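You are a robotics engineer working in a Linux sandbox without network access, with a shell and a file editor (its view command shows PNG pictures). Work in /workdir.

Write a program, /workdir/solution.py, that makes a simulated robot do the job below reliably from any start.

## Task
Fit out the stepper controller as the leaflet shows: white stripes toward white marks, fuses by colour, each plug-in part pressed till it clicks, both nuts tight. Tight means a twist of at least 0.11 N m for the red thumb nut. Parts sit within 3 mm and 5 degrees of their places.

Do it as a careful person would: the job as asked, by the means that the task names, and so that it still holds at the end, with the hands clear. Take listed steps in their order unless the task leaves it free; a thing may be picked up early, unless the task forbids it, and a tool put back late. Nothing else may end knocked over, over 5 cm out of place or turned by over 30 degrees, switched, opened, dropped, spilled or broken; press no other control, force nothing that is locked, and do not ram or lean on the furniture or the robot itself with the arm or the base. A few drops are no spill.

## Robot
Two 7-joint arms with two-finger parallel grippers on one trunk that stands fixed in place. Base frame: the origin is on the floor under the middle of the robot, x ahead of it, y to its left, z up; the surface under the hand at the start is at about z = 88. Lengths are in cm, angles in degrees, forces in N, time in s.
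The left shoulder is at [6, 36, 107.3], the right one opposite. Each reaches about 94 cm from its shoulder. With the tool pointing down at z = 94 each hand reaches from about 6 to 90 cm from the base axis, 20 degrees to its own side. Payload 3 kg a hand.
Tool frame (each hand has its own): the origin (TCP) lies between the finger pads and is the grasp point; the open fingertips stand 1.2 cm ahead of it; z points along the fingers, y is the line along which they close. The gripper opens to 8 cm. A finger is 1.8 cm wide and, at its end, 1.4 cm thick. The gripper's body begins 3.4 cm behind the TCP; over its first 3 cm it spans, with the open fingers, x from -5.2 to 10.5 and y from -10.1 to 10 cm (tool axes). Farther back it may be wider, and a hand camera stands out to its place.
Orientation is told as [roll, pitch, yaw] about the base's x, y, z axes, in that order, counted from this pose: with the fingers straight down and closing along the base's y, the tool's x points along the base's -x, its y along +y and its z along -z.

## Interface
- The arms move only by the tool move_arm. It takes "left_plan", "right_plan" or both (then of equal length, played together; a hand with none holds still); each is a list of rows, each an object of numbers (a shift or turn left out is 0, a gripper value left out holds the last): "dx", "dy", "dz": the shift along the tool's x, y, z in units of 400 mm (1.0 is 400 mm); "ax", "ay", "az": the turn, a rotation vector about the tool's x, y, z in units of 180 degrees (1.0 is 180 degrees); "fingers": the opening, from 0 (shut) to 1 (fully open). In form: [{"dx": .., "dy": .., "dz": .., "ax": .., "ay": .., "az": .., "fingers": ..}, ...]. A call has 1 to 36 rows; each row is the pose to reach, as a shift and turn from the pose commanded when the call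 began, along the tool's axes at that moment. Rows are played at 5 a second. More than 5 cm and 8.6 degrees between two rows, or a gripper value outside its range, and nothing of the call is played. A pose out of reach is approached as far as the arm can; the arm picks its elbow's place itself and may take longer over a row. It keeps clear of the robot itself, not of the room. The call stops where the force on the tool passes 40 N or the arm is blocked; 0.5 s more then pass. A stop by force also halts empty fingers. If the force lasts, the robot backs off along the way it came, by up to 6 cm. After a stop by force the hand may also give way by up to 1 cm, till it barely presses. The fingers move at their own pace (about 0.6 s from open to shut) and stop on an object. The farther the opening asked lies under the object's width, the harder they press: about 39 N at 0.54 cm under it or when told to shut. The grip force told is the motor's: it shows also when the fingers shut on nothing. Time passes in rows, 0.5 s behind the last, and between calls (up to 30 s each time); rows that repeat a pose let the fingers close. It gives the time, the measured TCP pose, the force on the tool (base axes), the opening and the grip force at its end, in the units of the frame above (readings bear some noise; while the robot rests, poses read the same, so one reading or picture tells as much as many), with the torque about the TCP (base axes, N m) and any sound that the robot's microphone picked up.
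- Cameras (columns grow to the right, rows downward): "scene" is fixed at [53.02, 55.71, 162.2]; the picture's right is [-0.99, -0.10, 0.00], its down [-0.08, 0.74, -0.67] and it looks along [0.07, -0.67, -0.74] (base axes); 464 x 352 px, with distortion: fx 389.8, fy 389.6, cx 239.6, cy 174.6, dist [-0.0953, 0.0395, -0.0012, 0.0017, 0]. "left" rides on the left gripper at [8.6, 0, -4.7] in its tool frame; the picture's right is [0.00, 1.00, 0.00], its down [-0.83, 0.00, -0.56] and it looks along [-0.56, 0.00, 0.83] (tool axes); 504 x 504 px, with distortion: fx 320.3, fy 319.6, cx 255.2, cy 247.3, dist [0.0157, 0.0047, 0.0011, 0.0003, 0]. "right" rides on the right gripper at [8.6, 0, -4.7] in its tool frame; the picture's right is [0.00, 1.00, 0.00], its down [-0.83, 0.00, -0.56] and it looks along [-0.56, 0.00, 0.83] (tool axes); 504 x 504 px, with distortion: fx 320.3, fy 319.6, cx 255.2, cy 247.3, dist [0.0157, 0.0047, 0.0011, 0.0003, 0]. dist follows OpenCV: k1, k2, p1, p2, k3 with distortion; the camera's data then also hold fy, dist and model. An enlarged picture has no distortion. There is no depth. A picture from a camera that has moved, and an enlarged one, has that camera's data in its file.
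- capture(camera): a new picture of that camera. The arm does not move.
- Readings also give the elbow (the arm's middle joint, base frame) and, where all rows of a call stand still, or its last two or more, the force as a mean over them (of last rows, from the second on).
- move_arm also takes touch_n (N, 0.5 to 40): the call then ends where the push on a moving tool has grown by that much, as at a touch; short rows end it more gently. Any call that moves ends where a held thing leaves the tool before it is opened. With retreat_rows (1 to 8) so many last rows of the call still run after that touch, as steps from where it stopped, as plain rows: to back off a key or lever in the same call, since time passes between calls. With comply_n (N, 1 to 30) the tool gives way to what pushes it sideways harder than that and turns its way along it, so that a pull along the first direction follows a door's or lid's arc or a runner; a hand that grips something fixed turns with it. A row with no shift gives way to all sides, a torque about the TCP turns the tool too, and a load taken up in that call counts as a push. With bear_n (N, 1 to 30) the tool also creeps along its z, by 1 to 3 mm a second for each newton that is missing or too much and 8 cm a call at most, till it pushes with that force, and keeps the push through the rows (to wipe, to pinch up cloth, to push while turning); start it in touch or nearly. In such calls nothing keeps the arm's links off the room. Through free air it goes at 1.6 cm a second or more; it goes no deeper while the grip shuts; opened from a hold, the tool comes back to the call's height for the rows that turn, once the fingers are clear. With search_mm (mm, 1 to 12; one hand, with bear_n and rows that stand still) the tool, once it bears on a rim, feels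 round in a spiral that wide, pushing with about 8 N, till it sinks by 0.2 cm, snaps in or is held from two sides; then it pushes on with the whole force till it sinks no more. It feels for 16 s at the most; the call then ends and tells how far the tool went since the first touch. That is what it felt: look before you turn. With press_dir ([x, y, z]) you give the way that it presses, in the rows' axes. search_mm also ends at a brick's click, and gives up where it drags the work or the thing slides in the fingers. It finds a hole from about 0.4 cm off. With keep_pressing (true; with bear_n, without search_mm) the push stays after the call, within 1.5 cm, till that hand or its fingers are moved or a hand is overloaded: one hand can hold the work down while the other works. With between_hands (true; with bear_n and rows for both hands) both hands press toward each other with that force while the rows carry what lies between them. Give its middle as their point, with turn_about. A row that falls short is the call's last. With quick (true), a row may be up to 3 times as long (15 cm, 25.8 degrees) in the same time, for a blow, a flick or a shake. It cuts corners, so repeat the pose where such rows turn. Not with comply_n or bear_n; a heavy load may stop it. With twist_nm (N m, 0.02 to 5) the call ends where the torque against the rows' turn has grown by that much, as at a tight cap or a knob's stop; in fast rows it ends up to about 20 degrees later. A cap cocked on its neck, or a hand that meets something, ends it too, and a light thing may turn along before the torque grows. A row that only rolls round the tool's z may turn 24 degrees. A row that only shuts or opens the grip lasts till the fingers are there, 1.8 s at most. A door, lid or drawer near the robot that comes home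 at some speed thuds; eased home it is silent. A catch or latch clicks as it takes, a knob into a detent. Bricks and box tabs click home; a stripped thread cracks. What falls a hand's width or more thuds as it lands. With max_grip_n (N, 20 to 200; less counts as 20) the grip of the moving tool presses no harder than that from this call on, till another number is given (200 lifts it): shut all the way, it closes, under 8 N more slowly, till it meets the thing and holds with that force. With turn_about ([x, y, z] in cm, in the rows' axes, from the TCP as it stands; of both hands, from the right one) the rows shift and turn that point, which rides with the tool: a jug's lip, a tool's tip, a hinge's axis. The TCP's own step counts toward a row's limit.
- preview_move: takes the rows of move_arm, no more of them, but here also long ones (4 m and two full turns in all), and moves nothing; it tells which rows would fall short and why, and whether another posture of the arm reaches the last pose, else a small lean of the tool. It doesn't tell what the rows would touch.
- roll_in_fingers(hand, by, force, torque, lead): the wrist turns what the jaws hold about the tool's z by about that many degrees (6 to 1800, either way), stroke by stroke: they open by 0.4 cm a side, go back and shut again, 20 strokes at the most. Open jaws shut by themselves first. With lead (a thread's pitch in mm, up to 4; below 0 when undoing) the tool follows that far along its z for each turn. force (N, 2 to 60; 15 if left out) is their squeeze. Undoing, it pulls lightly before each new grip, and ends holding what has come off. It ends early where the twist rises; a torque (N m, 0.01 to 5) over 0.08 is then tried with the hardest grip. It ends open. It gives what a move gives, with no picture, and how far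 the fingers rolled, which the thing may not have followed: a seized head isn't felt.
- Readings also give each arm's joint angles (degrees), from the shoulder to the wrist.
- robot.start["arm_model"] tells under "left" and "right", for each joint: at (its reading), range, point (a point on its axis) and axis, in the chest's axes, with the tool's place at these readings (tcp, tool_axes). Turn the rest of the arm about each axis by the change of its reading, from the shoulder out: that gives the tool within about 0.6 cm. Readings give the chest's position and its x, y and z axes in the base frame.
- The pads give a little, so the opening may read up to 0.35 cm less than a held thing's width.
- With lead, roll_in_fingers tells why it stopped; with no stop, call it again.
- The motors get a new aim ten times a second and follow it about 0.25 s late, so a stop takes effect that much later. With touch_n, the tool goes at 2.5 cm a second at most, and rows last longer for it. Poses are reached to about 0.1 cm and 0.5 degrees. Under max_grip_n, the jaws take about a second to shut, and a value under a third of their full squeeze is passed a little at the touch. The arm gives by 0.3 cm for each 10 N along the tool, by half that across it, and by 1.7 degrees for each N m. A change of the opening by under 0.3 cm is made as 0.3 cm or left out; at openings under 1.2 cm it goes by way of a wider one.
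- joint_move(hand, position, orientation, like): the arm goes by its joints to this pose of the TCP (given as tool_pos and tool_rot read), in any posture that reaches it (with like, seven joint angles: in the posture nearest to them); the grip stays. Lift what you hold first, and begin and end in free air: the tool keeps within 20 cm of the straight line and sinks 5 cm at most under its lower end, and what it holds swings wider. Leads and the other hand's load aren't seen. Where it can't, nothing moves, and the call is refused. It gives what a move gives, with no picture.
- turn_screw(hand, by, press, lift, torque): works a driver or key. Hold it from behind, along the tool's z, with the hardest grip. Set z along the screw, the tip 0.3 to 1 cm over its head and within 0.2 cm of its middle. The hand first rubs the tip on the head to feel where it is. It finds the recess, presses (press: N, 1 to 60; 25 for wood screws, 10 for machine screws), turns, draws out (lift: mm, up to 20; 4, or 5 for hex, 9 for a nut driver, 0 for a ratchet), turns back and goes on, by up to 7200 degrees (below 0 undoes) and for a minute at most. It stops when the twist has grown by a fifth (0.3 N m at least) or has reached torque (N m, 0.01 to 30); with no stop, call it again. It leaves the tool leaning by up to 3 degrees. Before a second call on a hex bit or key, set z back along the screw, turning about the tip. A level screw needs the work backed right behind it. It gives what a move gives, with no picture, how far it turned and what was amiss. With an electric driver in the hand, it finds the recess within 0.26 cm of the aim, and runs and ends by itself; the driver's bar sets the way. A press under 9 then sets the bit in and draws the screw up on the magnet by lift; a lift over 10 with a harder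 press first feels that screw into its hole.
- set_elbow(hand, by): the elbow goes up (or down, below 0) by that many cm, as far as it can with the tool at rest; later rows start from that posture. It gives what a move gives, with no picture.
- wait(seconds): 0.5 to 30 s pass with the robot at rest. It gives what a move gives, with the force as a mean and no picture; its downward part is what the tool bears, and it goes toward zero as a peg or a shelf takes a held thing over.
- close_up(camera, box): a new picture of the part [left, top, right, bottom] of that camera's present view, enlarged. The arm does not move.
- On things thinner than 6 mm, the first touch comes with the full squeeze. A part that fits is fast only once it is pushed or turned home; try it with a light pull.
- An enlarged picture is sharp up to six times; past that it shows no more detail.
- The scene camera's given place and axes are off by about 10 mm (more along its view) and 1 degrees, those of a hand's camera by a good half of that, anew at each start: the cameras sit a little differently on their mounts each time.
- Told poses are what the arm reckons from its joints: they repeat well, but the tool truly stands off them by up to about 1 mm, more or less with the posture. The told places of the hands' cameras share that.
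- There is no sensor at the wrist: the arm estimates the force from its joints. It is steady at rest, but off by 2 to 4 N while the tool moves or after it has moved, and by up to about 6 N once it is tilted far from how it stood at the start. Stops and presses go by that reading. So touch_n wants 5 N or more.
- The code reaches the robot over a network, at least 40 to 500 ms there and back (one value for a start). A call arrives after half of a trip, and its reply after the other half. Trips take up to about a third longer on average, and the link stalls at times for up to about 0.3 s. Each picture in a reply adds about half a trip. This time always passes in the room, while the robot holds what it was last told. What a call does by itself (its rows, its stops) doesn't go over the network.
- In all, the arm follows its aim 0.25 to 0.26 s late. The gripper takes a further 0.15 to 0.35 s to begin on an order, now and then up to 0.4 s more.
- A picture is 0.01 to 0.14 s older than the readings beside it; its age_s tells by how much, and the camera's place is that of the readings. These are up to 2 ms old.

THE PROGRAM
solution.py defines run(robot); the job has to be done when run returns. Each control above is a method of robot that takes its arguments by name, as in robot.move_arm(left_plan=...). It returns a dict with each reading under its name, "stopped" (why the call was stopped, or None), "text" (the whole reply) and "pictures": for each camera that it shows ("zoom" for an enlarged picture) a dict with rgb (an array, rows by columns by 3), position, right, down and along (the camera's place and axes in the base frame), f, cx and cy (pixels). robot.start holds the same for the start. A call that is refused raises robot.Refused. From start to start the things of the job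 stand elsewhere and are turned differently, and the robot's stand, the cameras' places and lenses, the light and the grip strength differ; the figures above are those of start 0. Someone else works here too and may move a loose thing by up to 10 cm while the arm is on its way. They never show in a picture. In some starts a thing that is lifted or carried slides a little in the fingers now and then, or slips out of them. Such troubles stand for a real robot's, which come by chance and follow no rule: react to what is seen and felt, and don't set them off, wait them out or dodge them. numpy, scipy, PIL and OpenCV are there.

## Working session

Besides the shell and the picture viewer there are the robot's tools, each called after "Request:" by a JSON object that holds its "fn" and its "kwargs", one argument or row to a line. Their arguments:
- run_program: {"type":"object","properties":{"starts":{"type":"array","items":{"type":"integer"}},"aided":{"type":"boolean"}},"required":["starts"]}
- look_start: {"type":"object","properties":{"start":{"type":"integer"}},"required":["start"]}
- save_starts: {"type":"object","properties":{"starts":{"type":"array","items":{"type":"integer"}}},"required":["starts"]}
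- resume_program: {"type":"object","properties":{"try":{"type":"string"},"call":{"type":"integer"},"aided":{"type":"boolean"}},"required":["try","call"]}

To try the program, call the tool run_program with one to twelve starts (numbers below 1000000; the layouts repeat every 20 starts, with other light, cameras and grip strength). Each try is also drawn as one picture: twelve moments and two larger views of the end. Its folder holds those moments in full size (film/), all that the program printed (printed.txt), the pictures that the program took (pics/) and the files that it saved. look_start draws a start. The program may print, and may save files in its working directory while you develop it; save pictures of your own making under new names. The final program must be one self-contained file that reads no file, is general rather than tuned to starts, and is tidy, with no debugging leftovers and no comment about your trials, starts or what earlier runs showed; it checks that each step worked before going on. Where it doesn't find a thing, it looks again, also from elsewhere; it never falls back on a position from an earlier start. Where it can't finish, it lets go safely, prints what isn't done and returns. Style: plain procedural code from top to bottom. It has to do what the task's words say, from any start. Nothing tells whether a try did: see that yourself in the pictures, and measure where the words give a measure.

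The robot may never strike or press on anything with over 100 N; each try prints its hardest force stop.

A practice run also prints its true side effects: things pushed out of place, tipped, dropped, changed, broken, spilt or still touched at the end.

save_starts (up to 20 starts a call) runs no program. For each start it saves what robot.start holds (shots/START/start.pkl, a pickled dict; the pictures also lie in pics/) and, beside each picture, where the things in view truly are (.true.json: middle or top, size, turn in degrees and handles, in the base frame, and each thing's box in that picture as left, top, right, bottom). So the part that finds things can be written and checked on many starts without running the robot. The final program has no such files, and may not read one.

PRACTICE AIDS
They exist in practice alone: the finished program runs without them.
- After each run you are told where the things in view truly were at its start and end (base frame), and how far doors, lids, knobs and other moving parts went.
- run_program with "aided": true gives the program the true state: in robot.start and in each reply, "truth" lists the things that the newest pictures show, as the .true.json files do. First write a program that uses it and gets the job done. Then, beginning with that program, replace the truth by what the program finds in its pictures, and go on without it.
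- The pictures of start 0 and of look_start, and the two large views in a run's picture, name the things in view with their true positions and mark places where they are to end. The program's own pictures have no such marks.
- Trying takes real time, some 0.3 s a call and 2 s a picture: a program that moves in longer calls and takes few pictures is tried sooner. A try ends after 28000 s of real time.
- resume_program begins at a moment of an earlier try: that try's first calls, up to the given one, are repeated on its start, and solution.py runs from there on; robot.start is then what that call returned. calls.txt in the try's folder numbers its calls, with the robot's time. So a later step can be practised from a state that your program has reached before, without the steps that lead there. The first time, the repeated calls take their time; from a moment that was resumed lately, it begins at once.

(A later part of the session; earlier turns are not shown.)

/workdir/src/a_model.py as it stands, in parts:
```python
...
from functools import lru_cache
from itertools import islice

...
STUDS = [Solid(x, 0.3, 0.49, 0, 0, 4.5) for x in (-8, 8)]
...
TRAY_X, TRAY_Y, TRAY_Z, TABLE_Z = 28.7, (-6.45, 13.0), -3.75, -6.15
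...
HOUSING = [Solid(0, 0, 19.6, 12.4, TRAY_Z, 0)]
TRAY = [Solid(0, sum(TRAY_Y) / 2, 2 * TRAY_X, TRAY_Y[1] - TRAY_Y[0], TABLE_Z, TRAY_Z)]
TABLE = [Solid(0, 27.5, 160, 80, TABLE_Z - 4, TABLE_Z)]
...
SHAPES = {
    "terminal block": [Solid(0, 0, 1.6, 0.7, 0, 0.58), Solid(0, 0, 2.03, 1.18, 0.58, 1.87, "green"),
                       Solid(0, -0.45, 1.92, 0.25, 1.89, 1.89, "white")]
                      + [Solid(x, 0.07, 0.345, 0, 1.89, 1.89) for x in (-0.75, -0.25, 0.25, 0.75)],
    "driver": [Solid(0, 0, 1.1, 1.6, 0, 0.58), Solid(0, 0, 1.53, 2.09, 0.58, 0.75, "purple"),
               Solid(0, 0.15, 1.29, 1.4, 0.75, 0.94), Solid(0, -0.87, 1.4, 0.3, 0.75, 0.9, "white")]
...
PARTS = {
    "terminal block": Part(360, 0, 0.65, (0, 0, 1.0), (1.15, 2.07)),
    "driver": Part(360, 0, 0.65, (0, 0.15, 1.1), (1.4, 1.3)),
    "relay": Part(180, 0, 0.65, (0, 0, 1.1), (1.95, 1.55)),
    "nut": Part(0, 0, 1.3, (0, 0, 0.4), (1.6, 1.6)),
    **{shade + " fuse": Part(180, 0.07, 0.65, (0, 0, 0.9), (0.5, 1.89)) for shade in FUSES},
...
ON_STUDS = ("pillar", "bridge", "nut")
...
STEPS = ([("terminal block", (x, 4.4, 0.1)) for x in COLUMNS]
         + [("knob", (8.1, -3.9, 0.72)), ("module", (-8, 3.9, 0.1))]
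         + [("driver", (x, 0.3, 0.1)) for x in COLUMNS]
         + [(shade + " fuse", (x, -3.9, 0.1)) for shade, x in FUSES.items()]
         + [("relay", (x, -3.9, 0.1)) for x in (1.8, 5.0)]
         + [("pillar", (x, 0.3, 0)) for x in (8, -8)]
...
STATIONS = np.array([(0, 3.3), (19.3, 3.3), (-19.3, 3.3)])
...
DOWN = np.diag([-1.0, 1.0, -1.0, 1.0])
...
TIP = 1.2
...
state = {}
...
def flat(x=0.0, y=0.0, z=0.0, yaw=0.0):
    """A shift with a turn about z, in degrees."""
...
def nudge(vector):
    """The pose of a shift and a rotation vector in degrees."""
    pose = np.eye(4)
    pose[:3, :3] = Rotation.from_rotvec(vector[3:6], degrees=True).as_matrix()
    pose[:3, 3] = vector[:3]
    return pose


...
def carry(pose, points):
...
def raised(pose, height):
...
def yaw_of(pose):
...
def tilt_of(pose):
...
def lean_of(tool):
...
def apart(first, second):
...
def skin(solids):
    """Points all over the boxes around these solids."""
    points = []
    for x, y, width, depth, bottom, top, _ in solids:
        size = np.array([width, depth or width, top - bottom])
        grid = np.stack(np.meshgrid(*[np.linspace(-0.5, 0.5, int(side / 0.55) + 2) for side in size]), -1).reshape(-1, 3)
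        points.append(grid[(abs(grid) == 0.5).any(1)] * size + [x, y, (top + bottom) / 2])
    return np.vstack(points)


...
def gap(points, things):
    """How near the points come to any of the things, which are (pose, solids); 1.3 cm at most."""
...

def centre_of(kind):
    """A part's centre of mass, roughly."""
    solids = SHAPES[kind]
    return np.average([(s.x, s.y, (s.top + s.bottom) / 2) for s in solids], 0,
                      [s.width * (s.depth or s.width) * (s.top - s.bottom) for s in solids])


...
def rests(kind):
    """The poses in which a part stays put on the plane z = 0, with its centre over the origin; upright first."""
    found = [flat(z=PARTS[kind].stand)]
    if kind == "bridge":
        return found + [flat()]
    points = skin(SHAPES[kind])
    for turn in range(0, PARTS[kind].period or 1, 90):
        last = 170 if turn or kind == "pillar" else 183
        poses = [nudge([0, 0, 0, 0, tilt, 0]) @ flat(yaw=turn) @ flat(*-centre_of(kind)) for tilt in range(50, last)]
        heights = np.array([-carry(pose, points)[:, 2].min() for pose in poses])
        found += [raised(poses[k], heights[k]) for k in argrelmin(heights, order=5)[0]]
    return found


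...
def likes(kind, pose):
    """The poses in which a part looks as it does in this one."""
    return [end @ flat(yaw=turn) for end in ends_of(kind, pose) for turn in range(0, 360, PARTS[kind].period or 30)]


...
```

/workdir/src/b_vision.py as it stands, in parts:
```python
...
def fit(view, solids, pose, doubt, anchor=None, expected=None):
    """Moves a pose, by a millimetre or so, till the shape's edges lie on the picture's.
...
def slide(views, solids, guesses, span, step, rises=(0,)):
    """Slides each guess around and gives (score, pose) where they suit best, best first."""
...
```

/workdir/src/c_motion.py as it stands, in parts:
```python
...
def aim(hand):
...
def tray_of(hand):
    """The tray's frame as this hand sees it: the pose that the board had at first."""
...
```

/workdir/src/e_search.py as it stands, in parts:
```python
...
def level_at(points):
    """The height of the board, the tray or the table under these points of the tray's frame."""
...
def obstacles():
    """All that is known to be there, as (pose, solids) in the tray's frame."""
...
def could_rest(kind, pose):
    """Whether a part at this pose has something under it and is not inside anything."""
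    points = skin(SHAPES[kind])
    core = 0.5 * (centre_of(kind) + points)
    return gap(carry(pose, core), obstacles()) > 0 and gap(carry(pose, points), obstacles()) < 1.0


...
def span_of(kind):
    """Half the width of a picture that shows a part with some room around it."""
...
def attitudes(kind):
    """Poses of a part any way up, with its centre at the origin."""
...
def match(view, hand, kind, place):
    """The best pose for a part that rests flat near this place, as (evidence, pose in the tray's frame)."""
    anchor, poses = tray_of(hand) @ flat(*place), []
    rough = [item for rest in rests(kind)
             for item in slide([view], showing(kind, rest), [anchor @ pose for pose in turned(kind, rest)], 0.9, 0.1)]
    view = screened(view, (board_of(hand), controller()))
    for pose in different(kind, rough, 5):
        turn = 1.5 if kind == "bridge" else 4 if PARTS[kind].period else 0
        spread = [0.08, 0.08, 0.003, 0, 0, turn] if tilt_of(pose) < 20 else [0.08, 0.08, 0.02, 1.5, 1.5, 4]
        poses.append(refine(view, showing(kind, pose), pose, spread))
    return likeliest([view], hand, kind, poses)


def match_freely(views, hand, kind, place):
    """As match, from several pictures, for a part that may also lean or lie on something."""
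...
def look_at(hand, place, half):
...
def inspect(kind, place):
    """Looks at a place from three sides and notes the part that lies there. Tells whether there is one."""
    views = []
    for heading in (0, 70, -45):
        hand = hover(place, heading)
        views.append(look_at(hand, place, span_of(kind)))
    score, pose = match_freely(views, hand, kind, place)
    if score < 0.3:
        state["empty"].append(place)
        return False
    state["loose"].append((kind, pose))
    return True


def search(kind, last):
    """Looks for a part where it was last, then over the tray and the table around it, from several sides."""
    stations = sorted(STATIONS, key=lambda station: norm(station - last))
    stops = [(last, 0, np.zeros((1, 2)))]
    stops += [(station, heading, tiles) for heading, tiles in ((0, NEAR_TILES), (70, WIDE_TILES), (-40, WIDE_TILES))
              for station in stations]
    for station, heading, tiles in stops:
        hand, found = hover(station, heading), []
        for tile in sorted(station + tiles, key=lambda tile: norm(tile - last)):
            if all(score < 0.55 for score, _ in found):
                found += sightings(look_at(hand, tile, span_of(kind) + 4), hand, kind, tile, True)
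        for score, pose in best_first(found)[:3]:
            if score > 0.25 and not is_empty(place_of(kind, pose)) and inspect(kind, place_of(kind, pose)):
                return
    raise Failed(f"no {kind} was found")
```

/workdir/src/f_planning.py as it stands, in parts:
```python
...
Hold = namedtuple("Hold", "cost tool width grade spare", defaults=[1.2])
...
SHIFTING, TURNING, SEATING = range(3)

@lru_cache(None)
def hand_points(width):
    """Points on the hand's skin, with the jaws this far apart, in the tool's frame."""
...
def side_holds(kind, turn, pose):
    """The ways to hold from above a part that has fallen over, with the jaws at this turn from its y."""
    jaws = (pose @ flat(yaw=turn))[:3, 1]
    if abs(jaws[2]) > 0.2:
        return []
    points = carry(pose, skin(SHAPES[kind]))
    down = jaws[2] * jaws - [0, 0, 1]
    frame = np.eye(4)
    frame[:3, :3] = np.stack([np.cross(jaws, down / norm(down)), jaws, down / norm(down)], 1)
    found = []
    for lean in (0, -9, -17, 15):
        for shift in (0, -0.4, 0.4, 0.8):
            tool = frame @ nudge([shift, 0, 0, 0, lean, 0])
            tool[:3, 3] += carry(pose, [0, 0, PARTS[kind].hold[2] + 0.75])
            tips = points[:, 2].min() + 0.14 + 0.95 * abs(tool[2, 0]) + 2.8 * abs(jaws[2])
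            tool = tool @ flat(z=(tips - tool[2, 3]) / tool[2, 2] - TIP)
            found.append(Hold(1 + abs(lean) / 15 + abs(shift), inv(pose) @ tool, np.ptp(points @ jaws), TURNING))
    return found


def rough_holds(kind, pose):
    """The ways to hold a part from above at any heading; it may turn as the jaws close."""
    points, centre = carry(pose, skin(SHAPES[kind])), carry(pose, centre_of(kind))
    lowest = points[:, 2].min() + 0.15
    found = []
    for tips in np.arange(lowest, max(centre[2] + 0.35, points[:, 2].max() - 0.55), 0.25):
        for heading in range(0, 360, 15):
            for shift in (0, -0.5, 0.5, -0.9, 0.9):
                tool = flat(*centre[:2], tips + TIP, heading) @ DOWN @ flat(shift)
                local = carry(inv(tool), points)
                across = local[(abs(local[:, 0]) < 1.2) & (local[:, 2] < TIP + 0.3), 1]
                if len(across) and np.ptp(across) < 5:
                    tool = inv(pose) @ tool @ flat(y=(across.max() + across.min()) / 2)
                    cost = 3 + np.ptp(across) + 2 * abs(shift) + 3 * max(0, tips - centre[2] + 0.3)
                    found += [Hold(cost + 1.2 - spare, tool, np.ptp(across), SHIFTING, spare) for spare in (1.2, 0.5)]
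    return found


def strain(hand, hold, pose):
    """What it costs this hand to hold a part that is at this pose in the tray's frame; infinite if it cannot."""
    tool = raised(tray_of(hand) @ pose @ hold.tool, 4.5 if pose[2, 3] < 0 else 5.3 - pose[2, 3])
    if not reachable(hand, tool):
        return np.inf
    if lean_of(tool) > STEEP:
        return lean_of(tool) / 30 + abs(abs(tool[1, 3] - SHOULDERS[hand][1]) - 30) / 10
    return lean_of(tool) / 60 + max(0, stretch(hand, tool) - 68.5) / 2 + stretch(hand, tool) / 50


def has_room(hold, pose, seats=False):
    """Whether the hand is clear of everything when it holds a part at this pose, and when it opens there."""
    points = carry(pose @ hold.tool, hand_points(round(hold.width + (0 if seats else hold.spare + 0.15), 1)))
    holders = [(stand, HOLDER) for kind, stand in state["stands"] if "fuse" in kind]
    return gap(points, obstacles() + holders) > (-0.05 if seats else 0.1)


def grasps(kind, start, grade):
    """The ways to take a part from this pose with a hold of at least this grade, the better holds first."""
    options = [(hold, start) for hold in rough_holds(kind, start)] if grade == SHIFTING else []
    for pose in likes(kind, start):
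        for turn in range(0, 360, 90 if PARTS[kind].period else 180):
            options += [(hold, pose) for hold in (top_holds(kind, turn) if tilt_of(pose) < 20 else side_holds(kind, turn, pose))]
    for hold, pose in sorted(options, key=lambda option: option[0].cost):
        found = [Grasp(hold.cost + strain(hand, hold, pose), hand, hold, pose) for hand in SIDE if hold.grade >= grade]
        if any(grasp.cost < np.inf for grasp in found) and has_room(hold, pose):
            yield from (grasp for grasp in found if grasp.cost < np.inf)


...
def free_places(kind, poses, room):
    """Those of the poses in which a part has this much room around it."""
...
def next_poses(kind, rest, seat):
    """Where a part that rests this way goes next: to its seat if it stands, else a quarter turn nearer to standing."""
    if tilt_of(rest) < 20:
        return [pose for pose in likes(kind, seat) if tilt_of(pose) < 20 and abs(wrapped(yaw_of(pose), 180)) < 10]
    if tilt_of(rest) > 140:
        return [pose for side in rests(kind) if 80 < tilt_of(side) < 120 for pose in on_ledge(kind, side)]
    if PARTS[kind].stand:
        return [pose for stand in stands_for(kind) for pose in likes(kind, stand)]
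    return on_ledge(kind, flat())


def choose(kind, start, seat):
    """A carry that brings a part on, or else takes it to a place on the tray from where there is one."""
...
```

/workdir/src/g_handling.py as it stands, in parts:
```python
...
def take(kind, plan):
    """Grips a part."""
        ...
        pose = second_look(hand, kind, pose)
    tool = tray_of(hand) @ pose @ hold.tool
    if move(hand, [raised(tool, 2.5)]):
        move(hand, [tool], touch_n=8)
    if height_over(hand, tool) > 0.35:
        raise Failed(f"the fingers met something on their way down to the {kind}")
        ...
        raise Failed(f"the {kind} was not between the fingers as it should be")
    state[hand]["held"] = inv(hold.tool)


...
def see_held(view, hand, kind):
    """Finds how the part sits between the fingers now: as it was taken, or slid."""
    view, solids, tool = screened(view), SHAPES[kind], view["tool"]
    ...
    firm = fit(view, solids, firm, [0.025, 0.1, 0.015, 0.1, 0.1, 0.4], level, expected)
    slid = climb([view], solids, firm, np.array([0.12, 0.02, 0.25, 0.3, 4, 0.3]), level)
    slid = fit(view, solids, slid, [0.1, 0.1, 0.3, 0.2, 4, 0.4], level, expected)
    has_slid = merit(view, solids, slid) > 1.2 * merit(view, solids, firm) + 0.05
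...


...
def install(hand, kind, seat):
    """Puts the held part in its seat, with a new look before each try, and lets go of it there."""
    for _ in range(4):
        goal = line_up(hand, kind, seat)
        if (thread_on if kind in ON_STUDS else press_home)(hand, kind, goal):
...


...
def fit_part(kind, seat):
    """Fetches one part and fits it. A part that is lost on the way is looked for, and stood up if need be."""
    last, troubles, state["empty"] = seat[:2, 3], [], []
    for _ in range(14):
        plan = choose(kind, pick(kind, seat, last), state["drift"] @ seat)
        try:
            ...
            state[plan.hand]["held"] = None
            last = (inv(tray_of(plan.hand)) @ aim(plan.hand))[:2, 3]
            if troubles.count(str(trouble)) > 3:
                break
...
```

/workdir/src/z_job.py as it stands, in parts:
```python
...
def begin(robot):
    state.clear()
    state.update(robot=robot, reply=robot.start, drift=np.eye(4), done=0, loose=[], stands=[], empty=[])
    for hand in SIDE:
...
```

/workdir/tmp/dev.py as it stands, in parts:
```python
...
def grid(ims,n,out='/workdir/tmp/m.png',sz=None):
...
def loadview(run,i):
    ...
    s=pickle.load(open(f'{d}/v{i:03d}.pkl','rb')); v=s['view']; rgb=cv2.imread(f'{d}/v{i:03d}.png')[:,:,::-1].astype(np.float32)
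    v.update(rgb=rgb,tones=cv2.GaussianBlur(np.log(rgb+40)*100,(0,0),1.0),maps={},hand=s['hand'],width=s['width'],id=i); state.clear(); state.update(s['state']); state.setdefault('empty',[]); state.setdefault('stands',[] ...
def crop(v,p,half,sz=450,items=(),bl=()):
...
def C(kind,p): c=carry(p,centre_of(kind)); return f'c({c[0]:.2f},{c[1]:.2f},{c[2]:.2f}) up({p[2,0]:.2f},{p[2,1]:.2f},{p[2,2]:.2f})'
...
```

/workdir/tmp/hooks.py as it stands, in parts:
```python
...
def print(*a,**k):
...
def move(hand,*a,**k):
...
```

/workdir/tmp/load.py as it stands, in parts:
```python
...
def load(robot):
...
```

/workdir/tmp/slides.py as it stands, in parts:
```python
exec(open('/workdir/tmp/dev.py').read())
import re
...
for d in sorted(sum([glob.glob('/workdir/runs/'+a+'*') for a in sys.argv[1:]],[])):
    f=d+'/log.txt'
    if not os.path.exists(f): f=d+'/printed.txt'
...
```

```bash
cd /workdir && grep -n "INSPECT.*fuse" runs/025_*/log.txt | sed 's/.*025_//' | cut -c1-190; rm -f tmp/m.png; cat > tmp/q2.py <<'E'
exec(open('/workdir/tmp/dev.py').read())
import re
ims=[]
for d in sorted(glob.glob('/workdir/runs/025_*')):
    seen=[]
    for l in open(d+'/log.txt'):
        m=re.search(r'\[v(\d+)\] INSPECT (\w+ fuse) ([\d.]+) at .* c \[(.*?)\]',l)
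        if m and float(m[3])>.5:
            c=np.array(m[4].split(),float)
            if any(norm(c-s)<.5 for s in seen): continue
            seen.append(c)
            for i in (int(m[1])-2,int(m[1])-1):
                v=loadview(d,i); im=crop(v,carry(tray_of(v['hand']),c),2,240); cv2.putText(im,f'{d[-2:]} v{i} z{c[2]:.2f}',(3,14),0,.45,(0,255,255),1); ims.append(im)
grid(ims,6)
E
python3 tmp/q2.py
```

```text
start69/log.txt:124:[v055] [v056] [v057] INSPECT blue fuse 0.75 at [15.58 -3.76 -3.75] c [15.57 -3.69 -2.69] (15.58,-3.66,-3.84|1.6,-0.6,-0.5) t=2328
start70/log.txt:110:[v051] [v052] [v053] INSPECT red fuse 0.61 at [15.07 -4.3  -3.75] c [15.08 -4.32 -2.71] (16.16,-4.71,-2.71|-15.8,-88.9,-15.2)t90 t=2018
start70/log.txt:126:[v058] [v059] [v060] INSPECT yellow fuse 0.00 at [-1.43 -4.5   0.  ] c [-1.41 -3.71  0.13] (-1.16,-3.42,-0.95|15.5,-12.1,-3.9)t20 t=2704
start70/log.txt:129:[v063] [v064] [v065] [v066] [v067] INSPECT yellow fuse 0.63 at [-0.03 -4.    0.  ] c [ 0.42 -3.97  1.15] (-0.29,-3.96,2.06|1.5,141.7,-0.1)t142 t=2896
start70/log.txt:132:[v069] [v070] [v071] INSPECT yellow fuse 0.72 at [-15.    -2.5   -3.75] c [-14.3   -2.5   -3.15] (-14.33,-2.47,-4.30|1.1,1.7,-0.2) t=3167
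start70/log.txt:156:[v077] [v078] [v079] INSPECT yellow fuse 0.65 at [-14.3   -2.5   -3.75] c [-14.28  -2.47  -3.14] (-14.27,-2.49,-1.99|-0.1,-179.4,-1.7)t179 t=3531
start70/log.txt:159:[v081] [v082] [v083] INSPECT yellow fuse 0.71 at [-15.    -2.5   -3.75] c [-14.98  -2.52  -3.12] (-14.98,-2.49,-4.27|1.2,0.0,-0.2) t=3876
start70/log.txt:183:[v089] [v090] [v091] INSPECT yellow fuse 0.69 at [-14.98  -2.52  -3.75] c [-14.97  -2.45  -3.15] (-14.98,-2.47,-2.00|0.4,179.9,1.4)t179 t=4207
start70/log.txt:186:[v093] [v094] [v095] INSPECT yellow fuse 0.61 at [-15.    -2.5   -3.75] c [-15.    -2.48  -3.14] (-15.03,-2.42,-4.29|3.3,1.8,0.3) t=4531
start70/log.txt:210:[v101] [v102] [v103] INSPECT yellow fuse 0.68 at [-15.    -2.48  -3.75] c [-14.88  -2.39  -3.13] (-14.91,-2.36,-4.28|1.4,1.6,0.6) t=4838
start71/log.txt:153:[v090] [v091] [v092] INSPECT red fuse 0.00 at [-7.27 -4.68  0.  ] c [-7.42 -3.91  0.03] (-7.46,-3.82,-1.11|4.7,1.8,1.9) t=4568
start71/log.txt:157:[v111] [v112] [v113] [v114] [v115] [v116] INSPECT red fuse 0.00 at [15.23 -0.43 -3.75] c [13.89 -0.14 -2.38] (13.92,-0.15,-3.52|-1.7,-0.6,90.3) t=5046
start72/log.txt:116:[v058] [v059] [v060] [v061] [v062] [v063] INSPECT red fuse 0.81 at [15.55 -2.04 -3.75] c [15.46 -2.02 -3.5 ] (14.38,-1.64,-3.48|78.0,55.6,54.6)t91 t=2313
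start72/log.txt:119:[v065] [v066] [v067] INSPECT red fuse 0.81 at [15.    5.5  -3.75] c [14.79  5.22 -3.52] (13.69,4.87,-3.51|60.5,82.8,82.3)t91 t=2478
start72/log.txt:122:[v069] [v070] [v071] INSPECT red fuse 0.84 at [18.05 -4.67 -3.75] c [18.05 -4.68 -2.49] (18.09,-4.66,-3.64|0.8,-2.1,-1.1) t=2640
start73/log.txt:134:[v068] [v069] [v070] INSPECT blue fuse 0.74 at [20.44 -4.98 -3.75] c [20.56 -4.73 -3.13] (20.61,-4.67,-4.27|3.0,-2.3,-3.3) t=3030
start73/log.txt:160:[v076] [v077] [v078] INSPECT blue fuse 0.76 at [20.56 -4.73 -3.75] c [20.39 -4.89 -3.14] (20.41,-4.85,-4.29|1.8,-1.0,-3.0) t=3432
start73/log.txt:184:[v084] [v085] [v086] INSPECT blue fuse 0.78 at [20.39 -4.89 -3.75] c [20.35 -4.9  -3.08] (20.37,-4.87,-4.23|1.3,-1.4,-3.0) t=3776
start73/log.txt:208:[v092] [v093] [v094] INSPECT blue fuse 0.78 at [20.35 -4.9  -3.75] c [20.3  -4.92 -3.16] (20.32,-4.90,-4.31|1.4,-0.8,-4.1) t=4136
start73/log.txt:232:[v100] [v101] [v102] INSPECT blue fuse 0.79 at [20.3  -4.92 -3.75] c [20.47 -4.91 -3.15] (20.50,-4.87,-4.30|1.9,-1.8,-4.3) t=4495
start73/log.txt:240:[v110] [v111] [v112] INSPECT yellow fuse 0.75 at [19.29 -2.27 -3.75] c [19.33 -2.28 -3.46] (19.31,-3.43,-3.46|0.9,126.3,126.4)t90 t=4777
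start73/log.txt:243:[v114] [v115] [v116] INSPECT yellow fuse 0.81 at [18.5   5.5  -3.75] c [18.53  5.48 -3.5 ] (17.38,5.47,-3.49|68.8,70.5,69.1)t91 t=4994
start75/log.txt:108:[v051] [v052] [v053] INSPECT red fuse 0.82 at [26.02 -3.88 -3.75] c [26.29 -3.79 -3.12] (26.28,-3.77,-4.26|1.0,0.4,-7.3) t=1926
start75/log.txt:132:[v059] [v060] [v061] INSPECT red fuse 0.80 at [26.29 -3.79 -3.75] c [26.2  -3.73 -3.13] (26.22,-3.71,-4.28|1.2,-1.0,-7.8) t=2246
start75/log.txt:156:[v067] [v068] [v069] INSPECT red fuse 0.82 at [26.2  -3.73 -3.75] c [26.15 -3.71 -3.13] (26.15,-3.69,-4.28|0.9,-0.1,-8.4) t=2572
start75/log.txt:180:[v075] [v076] [v077] INSPECT red fuse 0.83 at [26.15 -3.71 -3.75] c [26.18 -3.72 -3.1 ] (26.19,-3.70,-4.25|1.2,-0.5,-8.5) t=2929
start75/log.txt:204:[v083] [v084] [v085] INSPECT red fuse 0.82 at [26.18 -3.72 -3.75] c [26.11 -3.74 -3.06] (26.13,-3.72,-4.21|-1.3,-1.2,170.7) t=3264
start75/log.txt:214:[v088] [v089] [v090] INSPECT blue fuse 0.79 at [11.53 -2.37 -3.75] c [11.5  -2.4  -3.48] (12.63,-2.19,-3.46|75.8,-61.4,-62.1)t91 t=3510
start76/log.txt:167:[v104] [v105] [v106] INSPECT yellow fuse 0.77 at [15.67 -4.05 -3.75] c [15.65 -4.07 -2.78] (14.50,-4.12,-2.77|-1.8,90.4,2.0)t90 t=4635
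```

View /workdir/tmp/m.png

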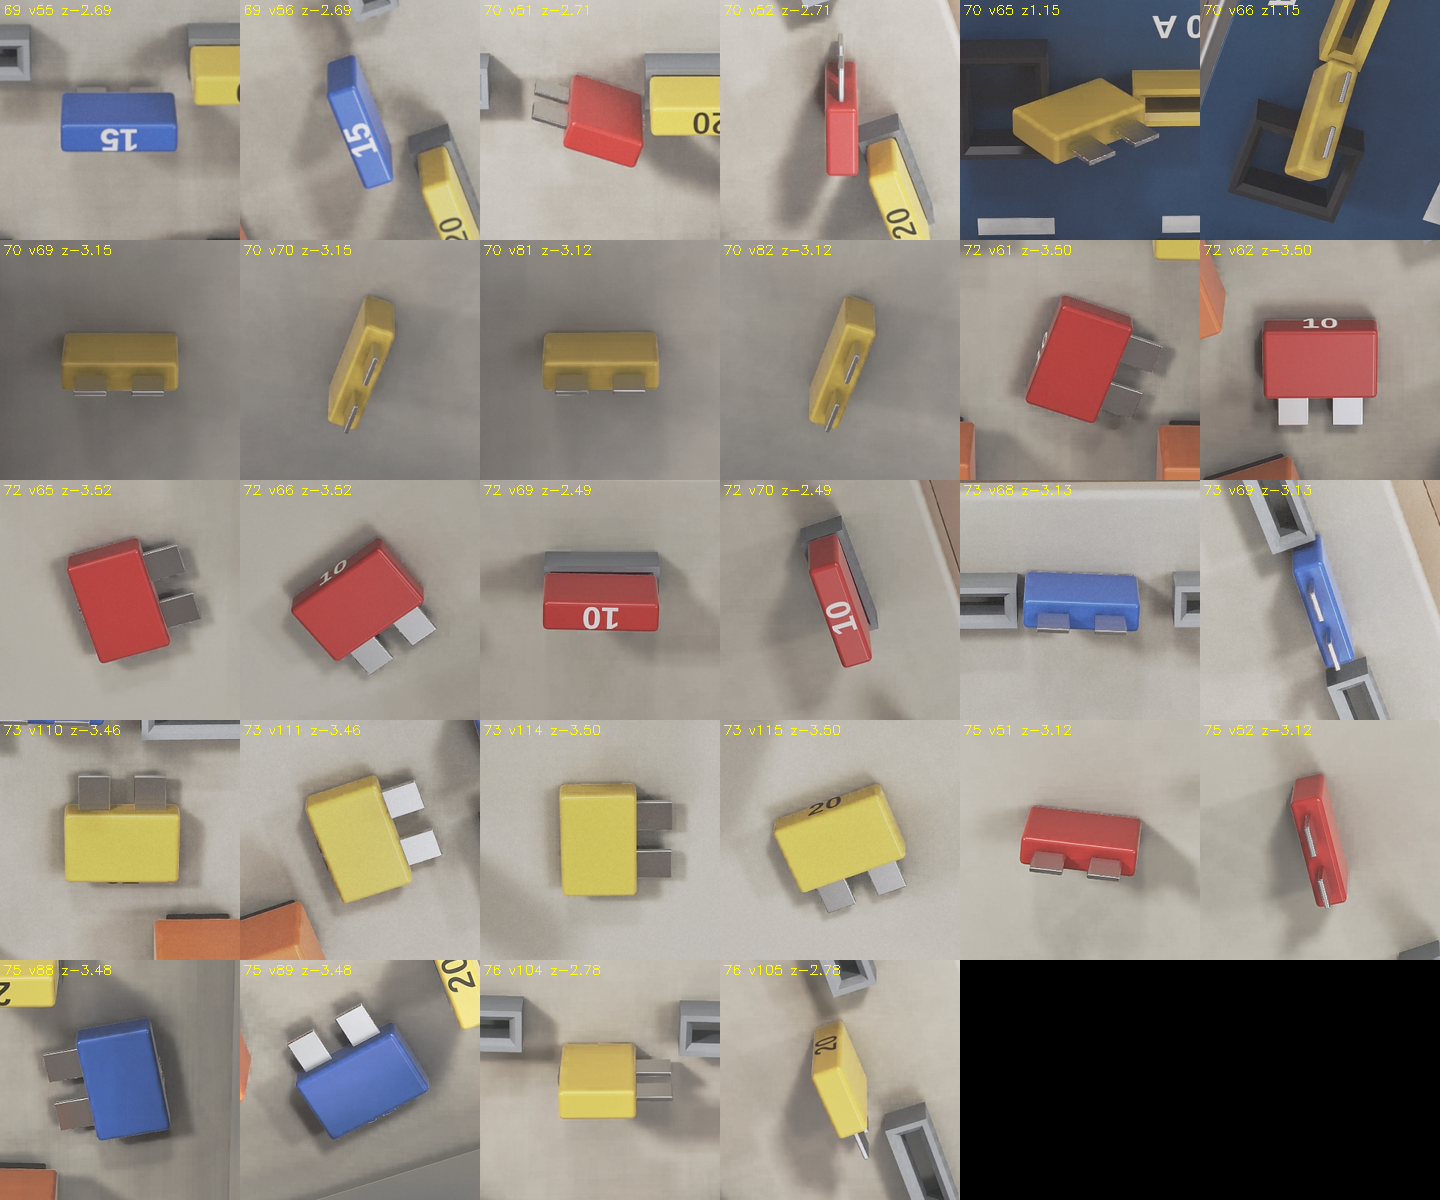

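```bash
cd /workdir && cp -r src tmp/src_v3
python3 - <<'E'
import re
def sub(f,a,b):
    s=open('src/'+f).read(); assert s.count(a)==1,(f,a,s.count(a)); open('src/'+f,'w').write(s.replace(a,b))
sub('a_model.py','''    pose[:3, :3] = Rotation.from_rotvec(vector[3:6], degrees=True).as_matrix()
''','''    pose[:3, :3] = cv2.Rodrigues(np.radians(vector[3:6], dtype=float))[0]
''')
sub('a_model.py','''    """Points all over the boxes around these solids."""
    points = []
    for x, y, width, depth, bottom, top, _ in solids:
        size = np.array([width, depth or width, top - bottom])
        grid = np.stack(np.meshgrid(*[np.linspace(-0.5, 0.5, int(side / 0.55) + 2) for side in size]), -1).reshape(-1, 3)
        points.append(grid[(abs(grid) == 0.5).any(1)] * size + [x, y, (top + bottom) / 2])
    return np.vstack(points)
''','''    """Points all over these solids."""
    points = []
    for x, y, width, depth, bottom, top, _ in solids:
        size = np.array([width, depth or width, top - bottom])
        lines = [np.linspace(-0.5, 0.5, 2 * int(side / 1.1) + 3) for side in size]
        grid = np.stack(np.meshgrid(*lines), -1).reshape(-1, 3)
        grid = grid[(abs(grid) == 0.5).any(1)]
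        if not depth:
            grid[:, :2] /= np.maximum(2 * norm(grid[:, :2], axis=1, keepdims=True), 1)
        points.append(grid * size + [x, y, (top + bottom) / 2])
    return np.unique(np.vstack(points), axis=0)


SKINS = {kind: skin(solids) for kind, solids in SHAPES.items()}
''')
sub('a_model.py','''        return found + [flat()]
    points = skin(SHAPES[kind])
''','''        return found + [flat(), flat(z=2.05)]
''')
sub('a_model.py','''        heights = np.array([-carry(pose, points)[:, 2].min() for pose in poses])''','''        heights = np.array([-carry(pose, SKINS[kind])[:, 2].min() for pose in poses])''')
sub('a_model.py','''    """The poses in which a part looks as it does in this one."""
''','''    """The poses in which a part looks as it does in this one; a round part that lies has its y level in the first."""
    if not PARTS[kind].period and 20 < tilt_of(pose) < 160:
        pose = pose @ flat(yaw=np.degrees(np.arctan2(pose[2, 1], pose[2, 0])))
''')
sub('a_model.py','''def centre_of(kind):''','''@lru_cache(None)
def centre_of(kind):''')
sub('e_search.py','''    points = skin(SHAPES[kind])
    core = 0.5 * (centre_of(kind) + points)
    return gap(carry(pose, core), obstacles()) > 0 and gap(carry(pose, points), obstacles()) < 1.0
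''','''    points, core = carry(pose, SKINS[kind]), carry(pose, (centre_of(kind) + SKINS[kind]) / 2)
    firm = [(place, [solid for solid in solids if solid not in STUDS]) for place, solids in obstacles()]
    ground = [(np.eye(4), TRAY + TABLE), (state["drift"], HOUSING)]
    return gap(core, firm) > 0 and gap(points, ground) > -0.3 and gap(points, obstacles()) < 1.0
''')
sub('e_search.py','''    anchor, poses = tray_of(hand) @ flat(*place), []
    rough = slide(views, SHAPES[kind], [anchor @ pose for pose in attitudes(kind)], 1.25, 0.25, np.arange(0.3, 3, 0.3))
''','''    heights, poses = (1.5, 4.8) if kind in ON_STUDS and place[2] == 0 else (1.5,), []
    guesses = [tray_of(hand) @ flat(*place) @ raised(pose, height) for pose in attitudes(kind) for height in heights]
    rough = slide(views, SHAPES[kind], guesses, 1.25, 0.25, np.arange(-1.2, 1.6, 0.3))
''')
sub('e_search.py','''        views.append(look_at(hand, place, span_of(kind)))
    score, pose = match_freely(views, hand, kind, place)
    if score < 0.3:''','''        views.append(look_at(hand, place, span_of(kind) + 2 * (kind in ON_STUDS)))
    score, pose = match_freely(views, hand, kind, place)
    if score < 0.37:''')
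sub('e_search.py','''    stations = sorted(STATIONS, key=lambda station: norm(station - last))
''','''    if kind in ON_STUDS and level_at(np.r_[last, 0]) == 0 and inspect(kind, np.r_[last, 0]):
        return
    stations = sorted(STATIONS, key=lambda station: norm(station - last))
''')
sub('f_planning.py','''    points = carry(pose, skin(SHAPES[kind]))
    down''','''    points = carry(pose, SKINS[kind])
    down''')
s=open('src/f_planning.py').read()
a=s.index('def rough_holds'); b=s.index('def strain')
s=s[:a]+'''def rough_holds(kind, pose):
    """The ways to hold a part from above at any heading; it may turn as the jaws close."""
    points, centre = carry(pose, SKINS[kind]), carry(pose, centre_of(kind))
    heights = np.arange(points[:, 2].min() + 0.15, max(centre[2] + 0.35, points[:, 2].max() - 0.55), 0.25)
    found = []
    for tips, heading, shift, lean in product(heights, range(0, 360, 15), (0, -0.5, 0.5, -0.9, 0.9), (0, -12, 12, -24, 24)):
        tool = flat(*centre[:2], tips + 0.95 * np.sin(np.radians(abs(lean))), heading) @ DOWN
        tool = tool @ nudge([shift, 0, 0, 0, lean, 0]) @ flat(z=-TIP)
        x, y, z = carry(inv(tool), points).T
        if ((abs(x) < 0.7) & (z < TIP - 0.15)).any():
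            across = y[(abs(x) < 1.2) & (z < TIP + 0.3)]
            tool = inv(pose) @ tool @ flat(y=(across.max() + across.min()) / 2)
            cost = 3 + np.ptp(across) + 2 * abs(shift) + abs(lean) / 10 + 3 * max(0, tips - centre[2] + 0.3)
            found += [Hold(cost + 1.2 - spare, tool, np.ptp(across), SHIFTING, spare) for spare in (1.2, 0.5)]
    return [hold for hold in found if hold.width < 5]


'''+s[b:]
s=s.replace('skin(SHAPES[kind])','SKINS[kind]')
open('src/f_planning.py','w').write(s)
sub('a_model.py','from itertools import islice','from itertools import islice, product')
sub('f_planning.py','''    return gap(points, obstacles() + holders) > (-0.05 if seats else 0.1)
''','''    studs = (state["drift"], [stud._replace(width=0.95) for stud in STUDS])
    return gap(points, [studs, *obstacles(), *holders]) > (-0.05 if seats else 0.1)


def has_failed(tool):
    """Whether the jaws have just failed to grip at about this pose."""
    return any(apart(tool, failed) < 0.6 and abs(tool[:3, 1] @ failed[:3, 1]) > 0.93 for failed in state["missed"])
''')
sub('f_planning.py','''        if any(grasp.cost < np.inf for grasp in found) and has_room(hold, pose):''','''        if any(grasp.cost < np.inf for grasp in found) and not has_failed(pose @ hold.tool) and has_room(hold, pose):''')
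sub('f_planning.py','''    if PARTS[kind].stand:
        return [pose for stand''','''    if PARTS[kind].stand and abs(rest[2, 1]) > 0.7:
        return [pose for stand''')
sub('g_handling.py','''    tool = tray_of(hand) @ pose @ hold.tool
    if move(hand, [raised(tool, 2.5)]):
        move(hand, [tool], touch_n=8)
''','''    state["missed"].append(pose @ hold.tool)
    tool = tray_of(hand) @ pose @ hold.tool
    if move(hand, [raised(tool, 2.5)]):
        move(hand, [raised(tool, 0 if tilt_of(pose) < 20 else -0.1)], touch_n=8)
''')
sub('g_handling.py','''    state[hand]["held"] = inv(hold.tool)
''','''    state[hand]["held"], state["missed"] = inv(aim(hand)) @ tray_of(hand) @ pose, []
''')
sub('g_handling.py','skin(SHAPES[kind])','SKINS[kind]')
sub('g_handling.py','''    """Finds how the part sits between the fingers now: as it was taken, or slid."""''','''    """Finds how the part sits between the fingers now: as it was taken, or slid up or down."""''')
sub('g_handling.py','''np.array([0.12, 0.02, 0.25, 0.3, 4, 0.3]), level)
    slid = fit(view, solids, slid, [0.1, 0.1, 0.3, 0.2, 4, 0.4], level, expected)''','''np.array([0, 0.02, 0.25, 0, 0, 0]), level)
    slid = fit(view, solids, slid, [0.025, 0.1, 0.3, 0.1, 0.1, 0.4], level, expected)''')
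sub('g_handling.py','''    for _ in range(4):
        goal = line_up''','''    for _ in range(2):
        goal = line_up''')
sub('g_handling.py','''    last, troubles, state["empty"] = seat[:2, 3], [], []
''','''    last, troubles, state["empty"], state["missed"] = seat[:2, 3], [], [], []
''')
sub('g_handling.py','''            last = (inv(tray_of(plan.hand)) @ aim(plan.hand))[:2, 3]
''','''            last = (inv(tray_of(plan.hand)) @ aim(plan.hand) @ inv(plan.hold.tool))[:2, 3]
''')
E
sed -i "s/state.setdefault('empty',\[\]);/state.setdefault('empty',[]); state.setdefault('missed',[]);/" tmp/dev.py; cat tmp/plan_test.py; cat tmp/board_test.py
```

```text
exec(open('/workdir/tmp/dev.py').read())
def u(p): a=unfold(p); return f'({a[0]:.1f},{a[1]:.1f},{a[2]:.1f}|t{tilt_of(p):.0f} y{yaw_of(p):.0f})'
import re
def show(p): 
    T=tray_of(p.hand)
    return f'{p.hand[0]} L{lean_of(p.start@p.hold.tool):.0f}>{lean_of(p.end@p.hold.tool):.0f} to {u(p.end)}'
rng=np.random.default_rng(int(sys.argv[1]))
for run in sys.argv[2:]:
    d=glob.glob(f'/workdir/runs/{run}*')[0]
    cs=sorted(glob.glob(d+'/c*.pkl'),key=lambda f:int(re.findall(r'c(\d+)\.pkl',f)[0]))
    for n in (4,14,16,18,19,1,7):
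        kind,seat=STEPS[n]; seat=flat(*seat)
        for ri,rest in enumerate(rests(kind)):
            state.clear(); state.update(pickle.load(open(cs[0],'rb'))); state['stands']=[(k,p) for k,p in state['loose'] if PARTS[k].stand]
            state['loose']=pickle.load(open(cs[n],'rb'))['loose']; state['done']=n
            k=[k for k,(nm,_) in enumerate(state['loose']) if nm==kind][0]; home=state['loose'].pop(k)[1]
            if ri==0 and 'fuse' in kind: continue
            while True:
                start=flat(np.sign(home[0,3])*rng.uniform(12,26),rng.uniform(-4,9),TRAY_Z,rng.uniform(0,360))@rest
                if list(free_places(kind,[start],0.3)): break
            s=f'{kind[:6]} {u(start)}:'; t=time.time()
            try:
                for _ in range(8):
                    p=choose(kind,start,seat); s+=' | '+show(p)
                    if p.seats: break
                    start=p.end
            except Failed as e: s+=' FAILED'
            print(s,f'{time.time()-t:.0f}s',flush=True)
exec(open('/workdir/tmp/dev.py').read())
import re
rng=np.random.default_rng(int(sys.argv[1])); run=sys.argv[2]
d=glob.glob(f'/workdir/runs/{run}*')[0]
cs=sorted(glob.glob(d+'/c*.pkl'),key=lambda f:int(re.findall(r'c(\d+)\.pkl',f)[0]))
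def show(p): return f'{p.hand[0]} g{p.hold.grade} sp{p.hold.spare} L{lean_of(p.start@p.hold.tool):.0f}>{lean_of(p.end@p.hold.tool):.0f}'
for n in map(int,sys.argv[3:]):
    kind,seat=STEPS[n]; seat=flat(*seat); out=[]
    for trial in range(6):
        state.clear(); state.update(pickle.load(open(cs[n],'rb'))); state['done']=n
        k=[k for k,(nm,_) in enumerate(state['loose']) if nm==kind][0]; state['loose'].pop(k)
        while True:
            R=rests(kind); rest=R[rng.integers(1,len(R))]
            start=flat(rng.uniform(-9,9),rng.uniform(-5,5),0,rng.uniform(0,360))@rest
            up=next((z for z in (0,.35,.7) if gap(carry(raised(start,z+.02),skin(SHAPES[kind])),obstacles())>0),None)
            if up is not None: start=raised(start,up); break
        t=time.time()
        try: r=show(choose(kind,start,seat))
        except Failed: r='FAILED '+C(kind,start)
        out.append(f'{r} {time.time()-t:.0f}s')
    print(kind[:8],' | '.join(out),flush=True)
```

```bash
cd /workdir && sed -i 's/loose=\[\], stands=\[\], empty=\[\])/loose=[], stands=[], empty=[], missed=[])/' src/z_job.py && cat > tmp/chain.py <<'E'
exec(open('/workdir/tmp/dev.py').read())
import re
cv2.setNumThreads(1)
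rng=np.random.default_rng(int(sys.argv[1])); mode=sys.argv[2]; run=sys.argv[3]
d=glob.glob(f'/workdir/runs/{run}*')[0]
cs=sorted(glob.glob(d+'/c*.pkl'),key=lambda f:int(re.findall(r'c(\d+)\.pkl',f)[0]))
def where(p): return 'seat' if p.seats else 'ledge' if p.end[2,3]>-1.5 and abs(p.end[0,3])<9 else 'tray'
def show(p): return f'{p.hand[0]}{p.hold.grade} L{lean_of(p.start@p.hold.tool):.0f}>{lean_of(p.end@p.hold.tool):.0f} {where(p)}'
def setup(n):
    state.clear(); state.update(pickle.load(open(cs[0],'rb'))); state['stands']=[(k,p) for k,p in state['loose'] if PARTS[k].stand]; state['missed']=[]
    for kind,seat in STEPS[:n+1]:
        ks=[k for k,(nm,_) in enumerate(state['loose']) if nm==kind]
        if ks: home=state['loose'].pop(min(ks,key=lambda k:apart(state['loose'][k][1],flat(*seat))))[1]
    state['done']=n; return home
def jitter(kind,p):
    c=carry(p,centre_of(kind)); a=flat(*c)
    return a@nudge(rng.normal(size=6)*[.1,.1,.04,1.5,1.5,3])@inv(a)@p
def chain(kind,start,seat):
    s=f'{kind[:6]:6} {C(kind,start)} y{yaw_of(start):.0f}:'; t=time.time()
    try:
        for _ in range(8):
            p=choose(kind,start,seat); s+=' | '+show(p)
            if p.seats: break
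            start=jitter(kind,p.end)
        else: s+=' LOOP'
    except Failed as e: s+=' FAILED'
    print(s,f'{time.time()-t:.0f}s',flush=True)
if __name__=='__main__':
  for n in map(int,sys.argv[4:]):
    kind,seat=STEPS[n]; seat=flat(*seat)
    for rest in rests(kind):
        home=setup(n); side=np.sign(home[0,3])
        if tilt_of(rest)<20 and PARTS[kind].stand: rest=flat()
        for _ in range(9999):
            if mode=='tray': start=flat(side*rng.uniform(12,27),rng.uniform(-5,9),TRAY_Z,rng.uniform(0,360))@rest
            if mode=='wall': start=flat(side*rng.uniform(10.3,11.6),rng.uniform(-5,5),TRAY_Z,rng.uniform(0,360))@rest
            if mode=='board':
                start=flat(rng.uniform(-9,9),rng.uniform(-5,5),0,rng.uniform(0,360))@rest
                up=next((z for z in (0,.35,.7) if gap(carry(raised(start,z+.02),SKINS[kind]),obstacles())>0),None)
                if up is not None: start=raised(start,up); break
            elif list(free_places(kind,[start],0.02)): break
        chain(kind,jitter(kind,start),seat)
E
(timeout 560 python3 tmp/chain.py 1 tray 025_start68 1 4 5 7 11 14 16 18 > tmp/s1.txt 2>&1 &) ; timeout 560 python3 tmp/chain.py 2 wall 025_start68 1 4 7 11 14 16 18 > tmp/s2.txt 2>&1; cat tmp/s1.txt; echo; cat tmp/s2.txt
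```

```text
termin c(-19.81,8.40,-2.67) up(-0.02,0.00,1.00) y53: | l2 L1>0 seat 0s
termin c(-12.49,5.53,-2.75) up(-1.00,-0.02,-0.00) y-167: | l1 L1>90 ledge | l2 L2>0 seat 1s
termin c(-16.17,-2.54,-2.97) up(0.05,-0.02,-1.00) y-9: | l0 L0>3 tray | l0 L0>0 tray | l0 L0>0 tray | l1 L0>91 ledge | l0 L0>1 tray | l1 L1>92 ledge | l2 L3>0 seat 187s
termin c(-25.40,1.01,-3.17) up(0.03,1.00,0.02) y4: | l0 L0>2 tray | l0 L0>2 tray | l1 L1>89 ledge | l0 L0>3 tray | l2 L1>0 seat 86s
termin c(-17.28,2.79,-2.74) up(1.00,0.00,-0.02) y-110: | l0 L0>1 tray | l1 L1>89 ledge | l2 L4>0 seat 12s
termin c(-13.73,-2.21,-3.17) up(0.01,-1.00,0.01) y-37: | l0 L0>1 tray | l0 L0>1 tray | l0 L0>1 tray | l0 L0>2 tray | l0 L0>3 tray | l1 L9>81 ledge | l2 L1>0 seat 104s
knob   c(12.19,1.79,-2.93) up(-0.02,0.03,1.00) y-10: | r0 L12>11 tray | r2 L2>0 seat 63s
knob   c(17.56,5.75,-2.96) up(-1.00,-0.01,0.04) y13: | r0 L0>2 tray | r0 L0>4 tray | r1 L0>93 ledge | r2 L1>0 seat 47s

termin c(-11.19,0.54,-2.67) up(-0.01,0.01,1.00) y52: | r0 L24>25 tray | l2 L1>0 seat 77s
termin c(-11.12,-3.92,-2.69) up(-1.00,0.02,0.01) y38: | l0 L0>1 tray | l0 L0>1 tray | l0 L0>1 tray | l1 L2>90 ledge | l2 L1>0 seat 109s
termin c(-11.11,-0.03,-2.90) up(-0.03,0.01,-1.00) y-25: FAILED 81s
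termin c(-11.22,0.48,-3.12) up(-0.01,1.00,0.02) y82: FAILED 38s
termin c(-11.26,-3.98,-2.68) up(1.00,0.02,-0.01) y-162: | l0 L0>1 tray | l0 L0>1 tray | l1 L1>89 ledge | l2 L2>0 seat 83s
termin c(-11.49,3.57,-3.09) up(-0.00,-1.00,-0.02) y2: | l0 L0>1 tray | l1 L1>91 ledge | l2 L1>0 seat 51s
knob   c(11.13,-2.91,-3.02) up(0.02,-0.03,1.00) y98: | r0 L0>2 tray | r2 L1>0 seat 61s
```

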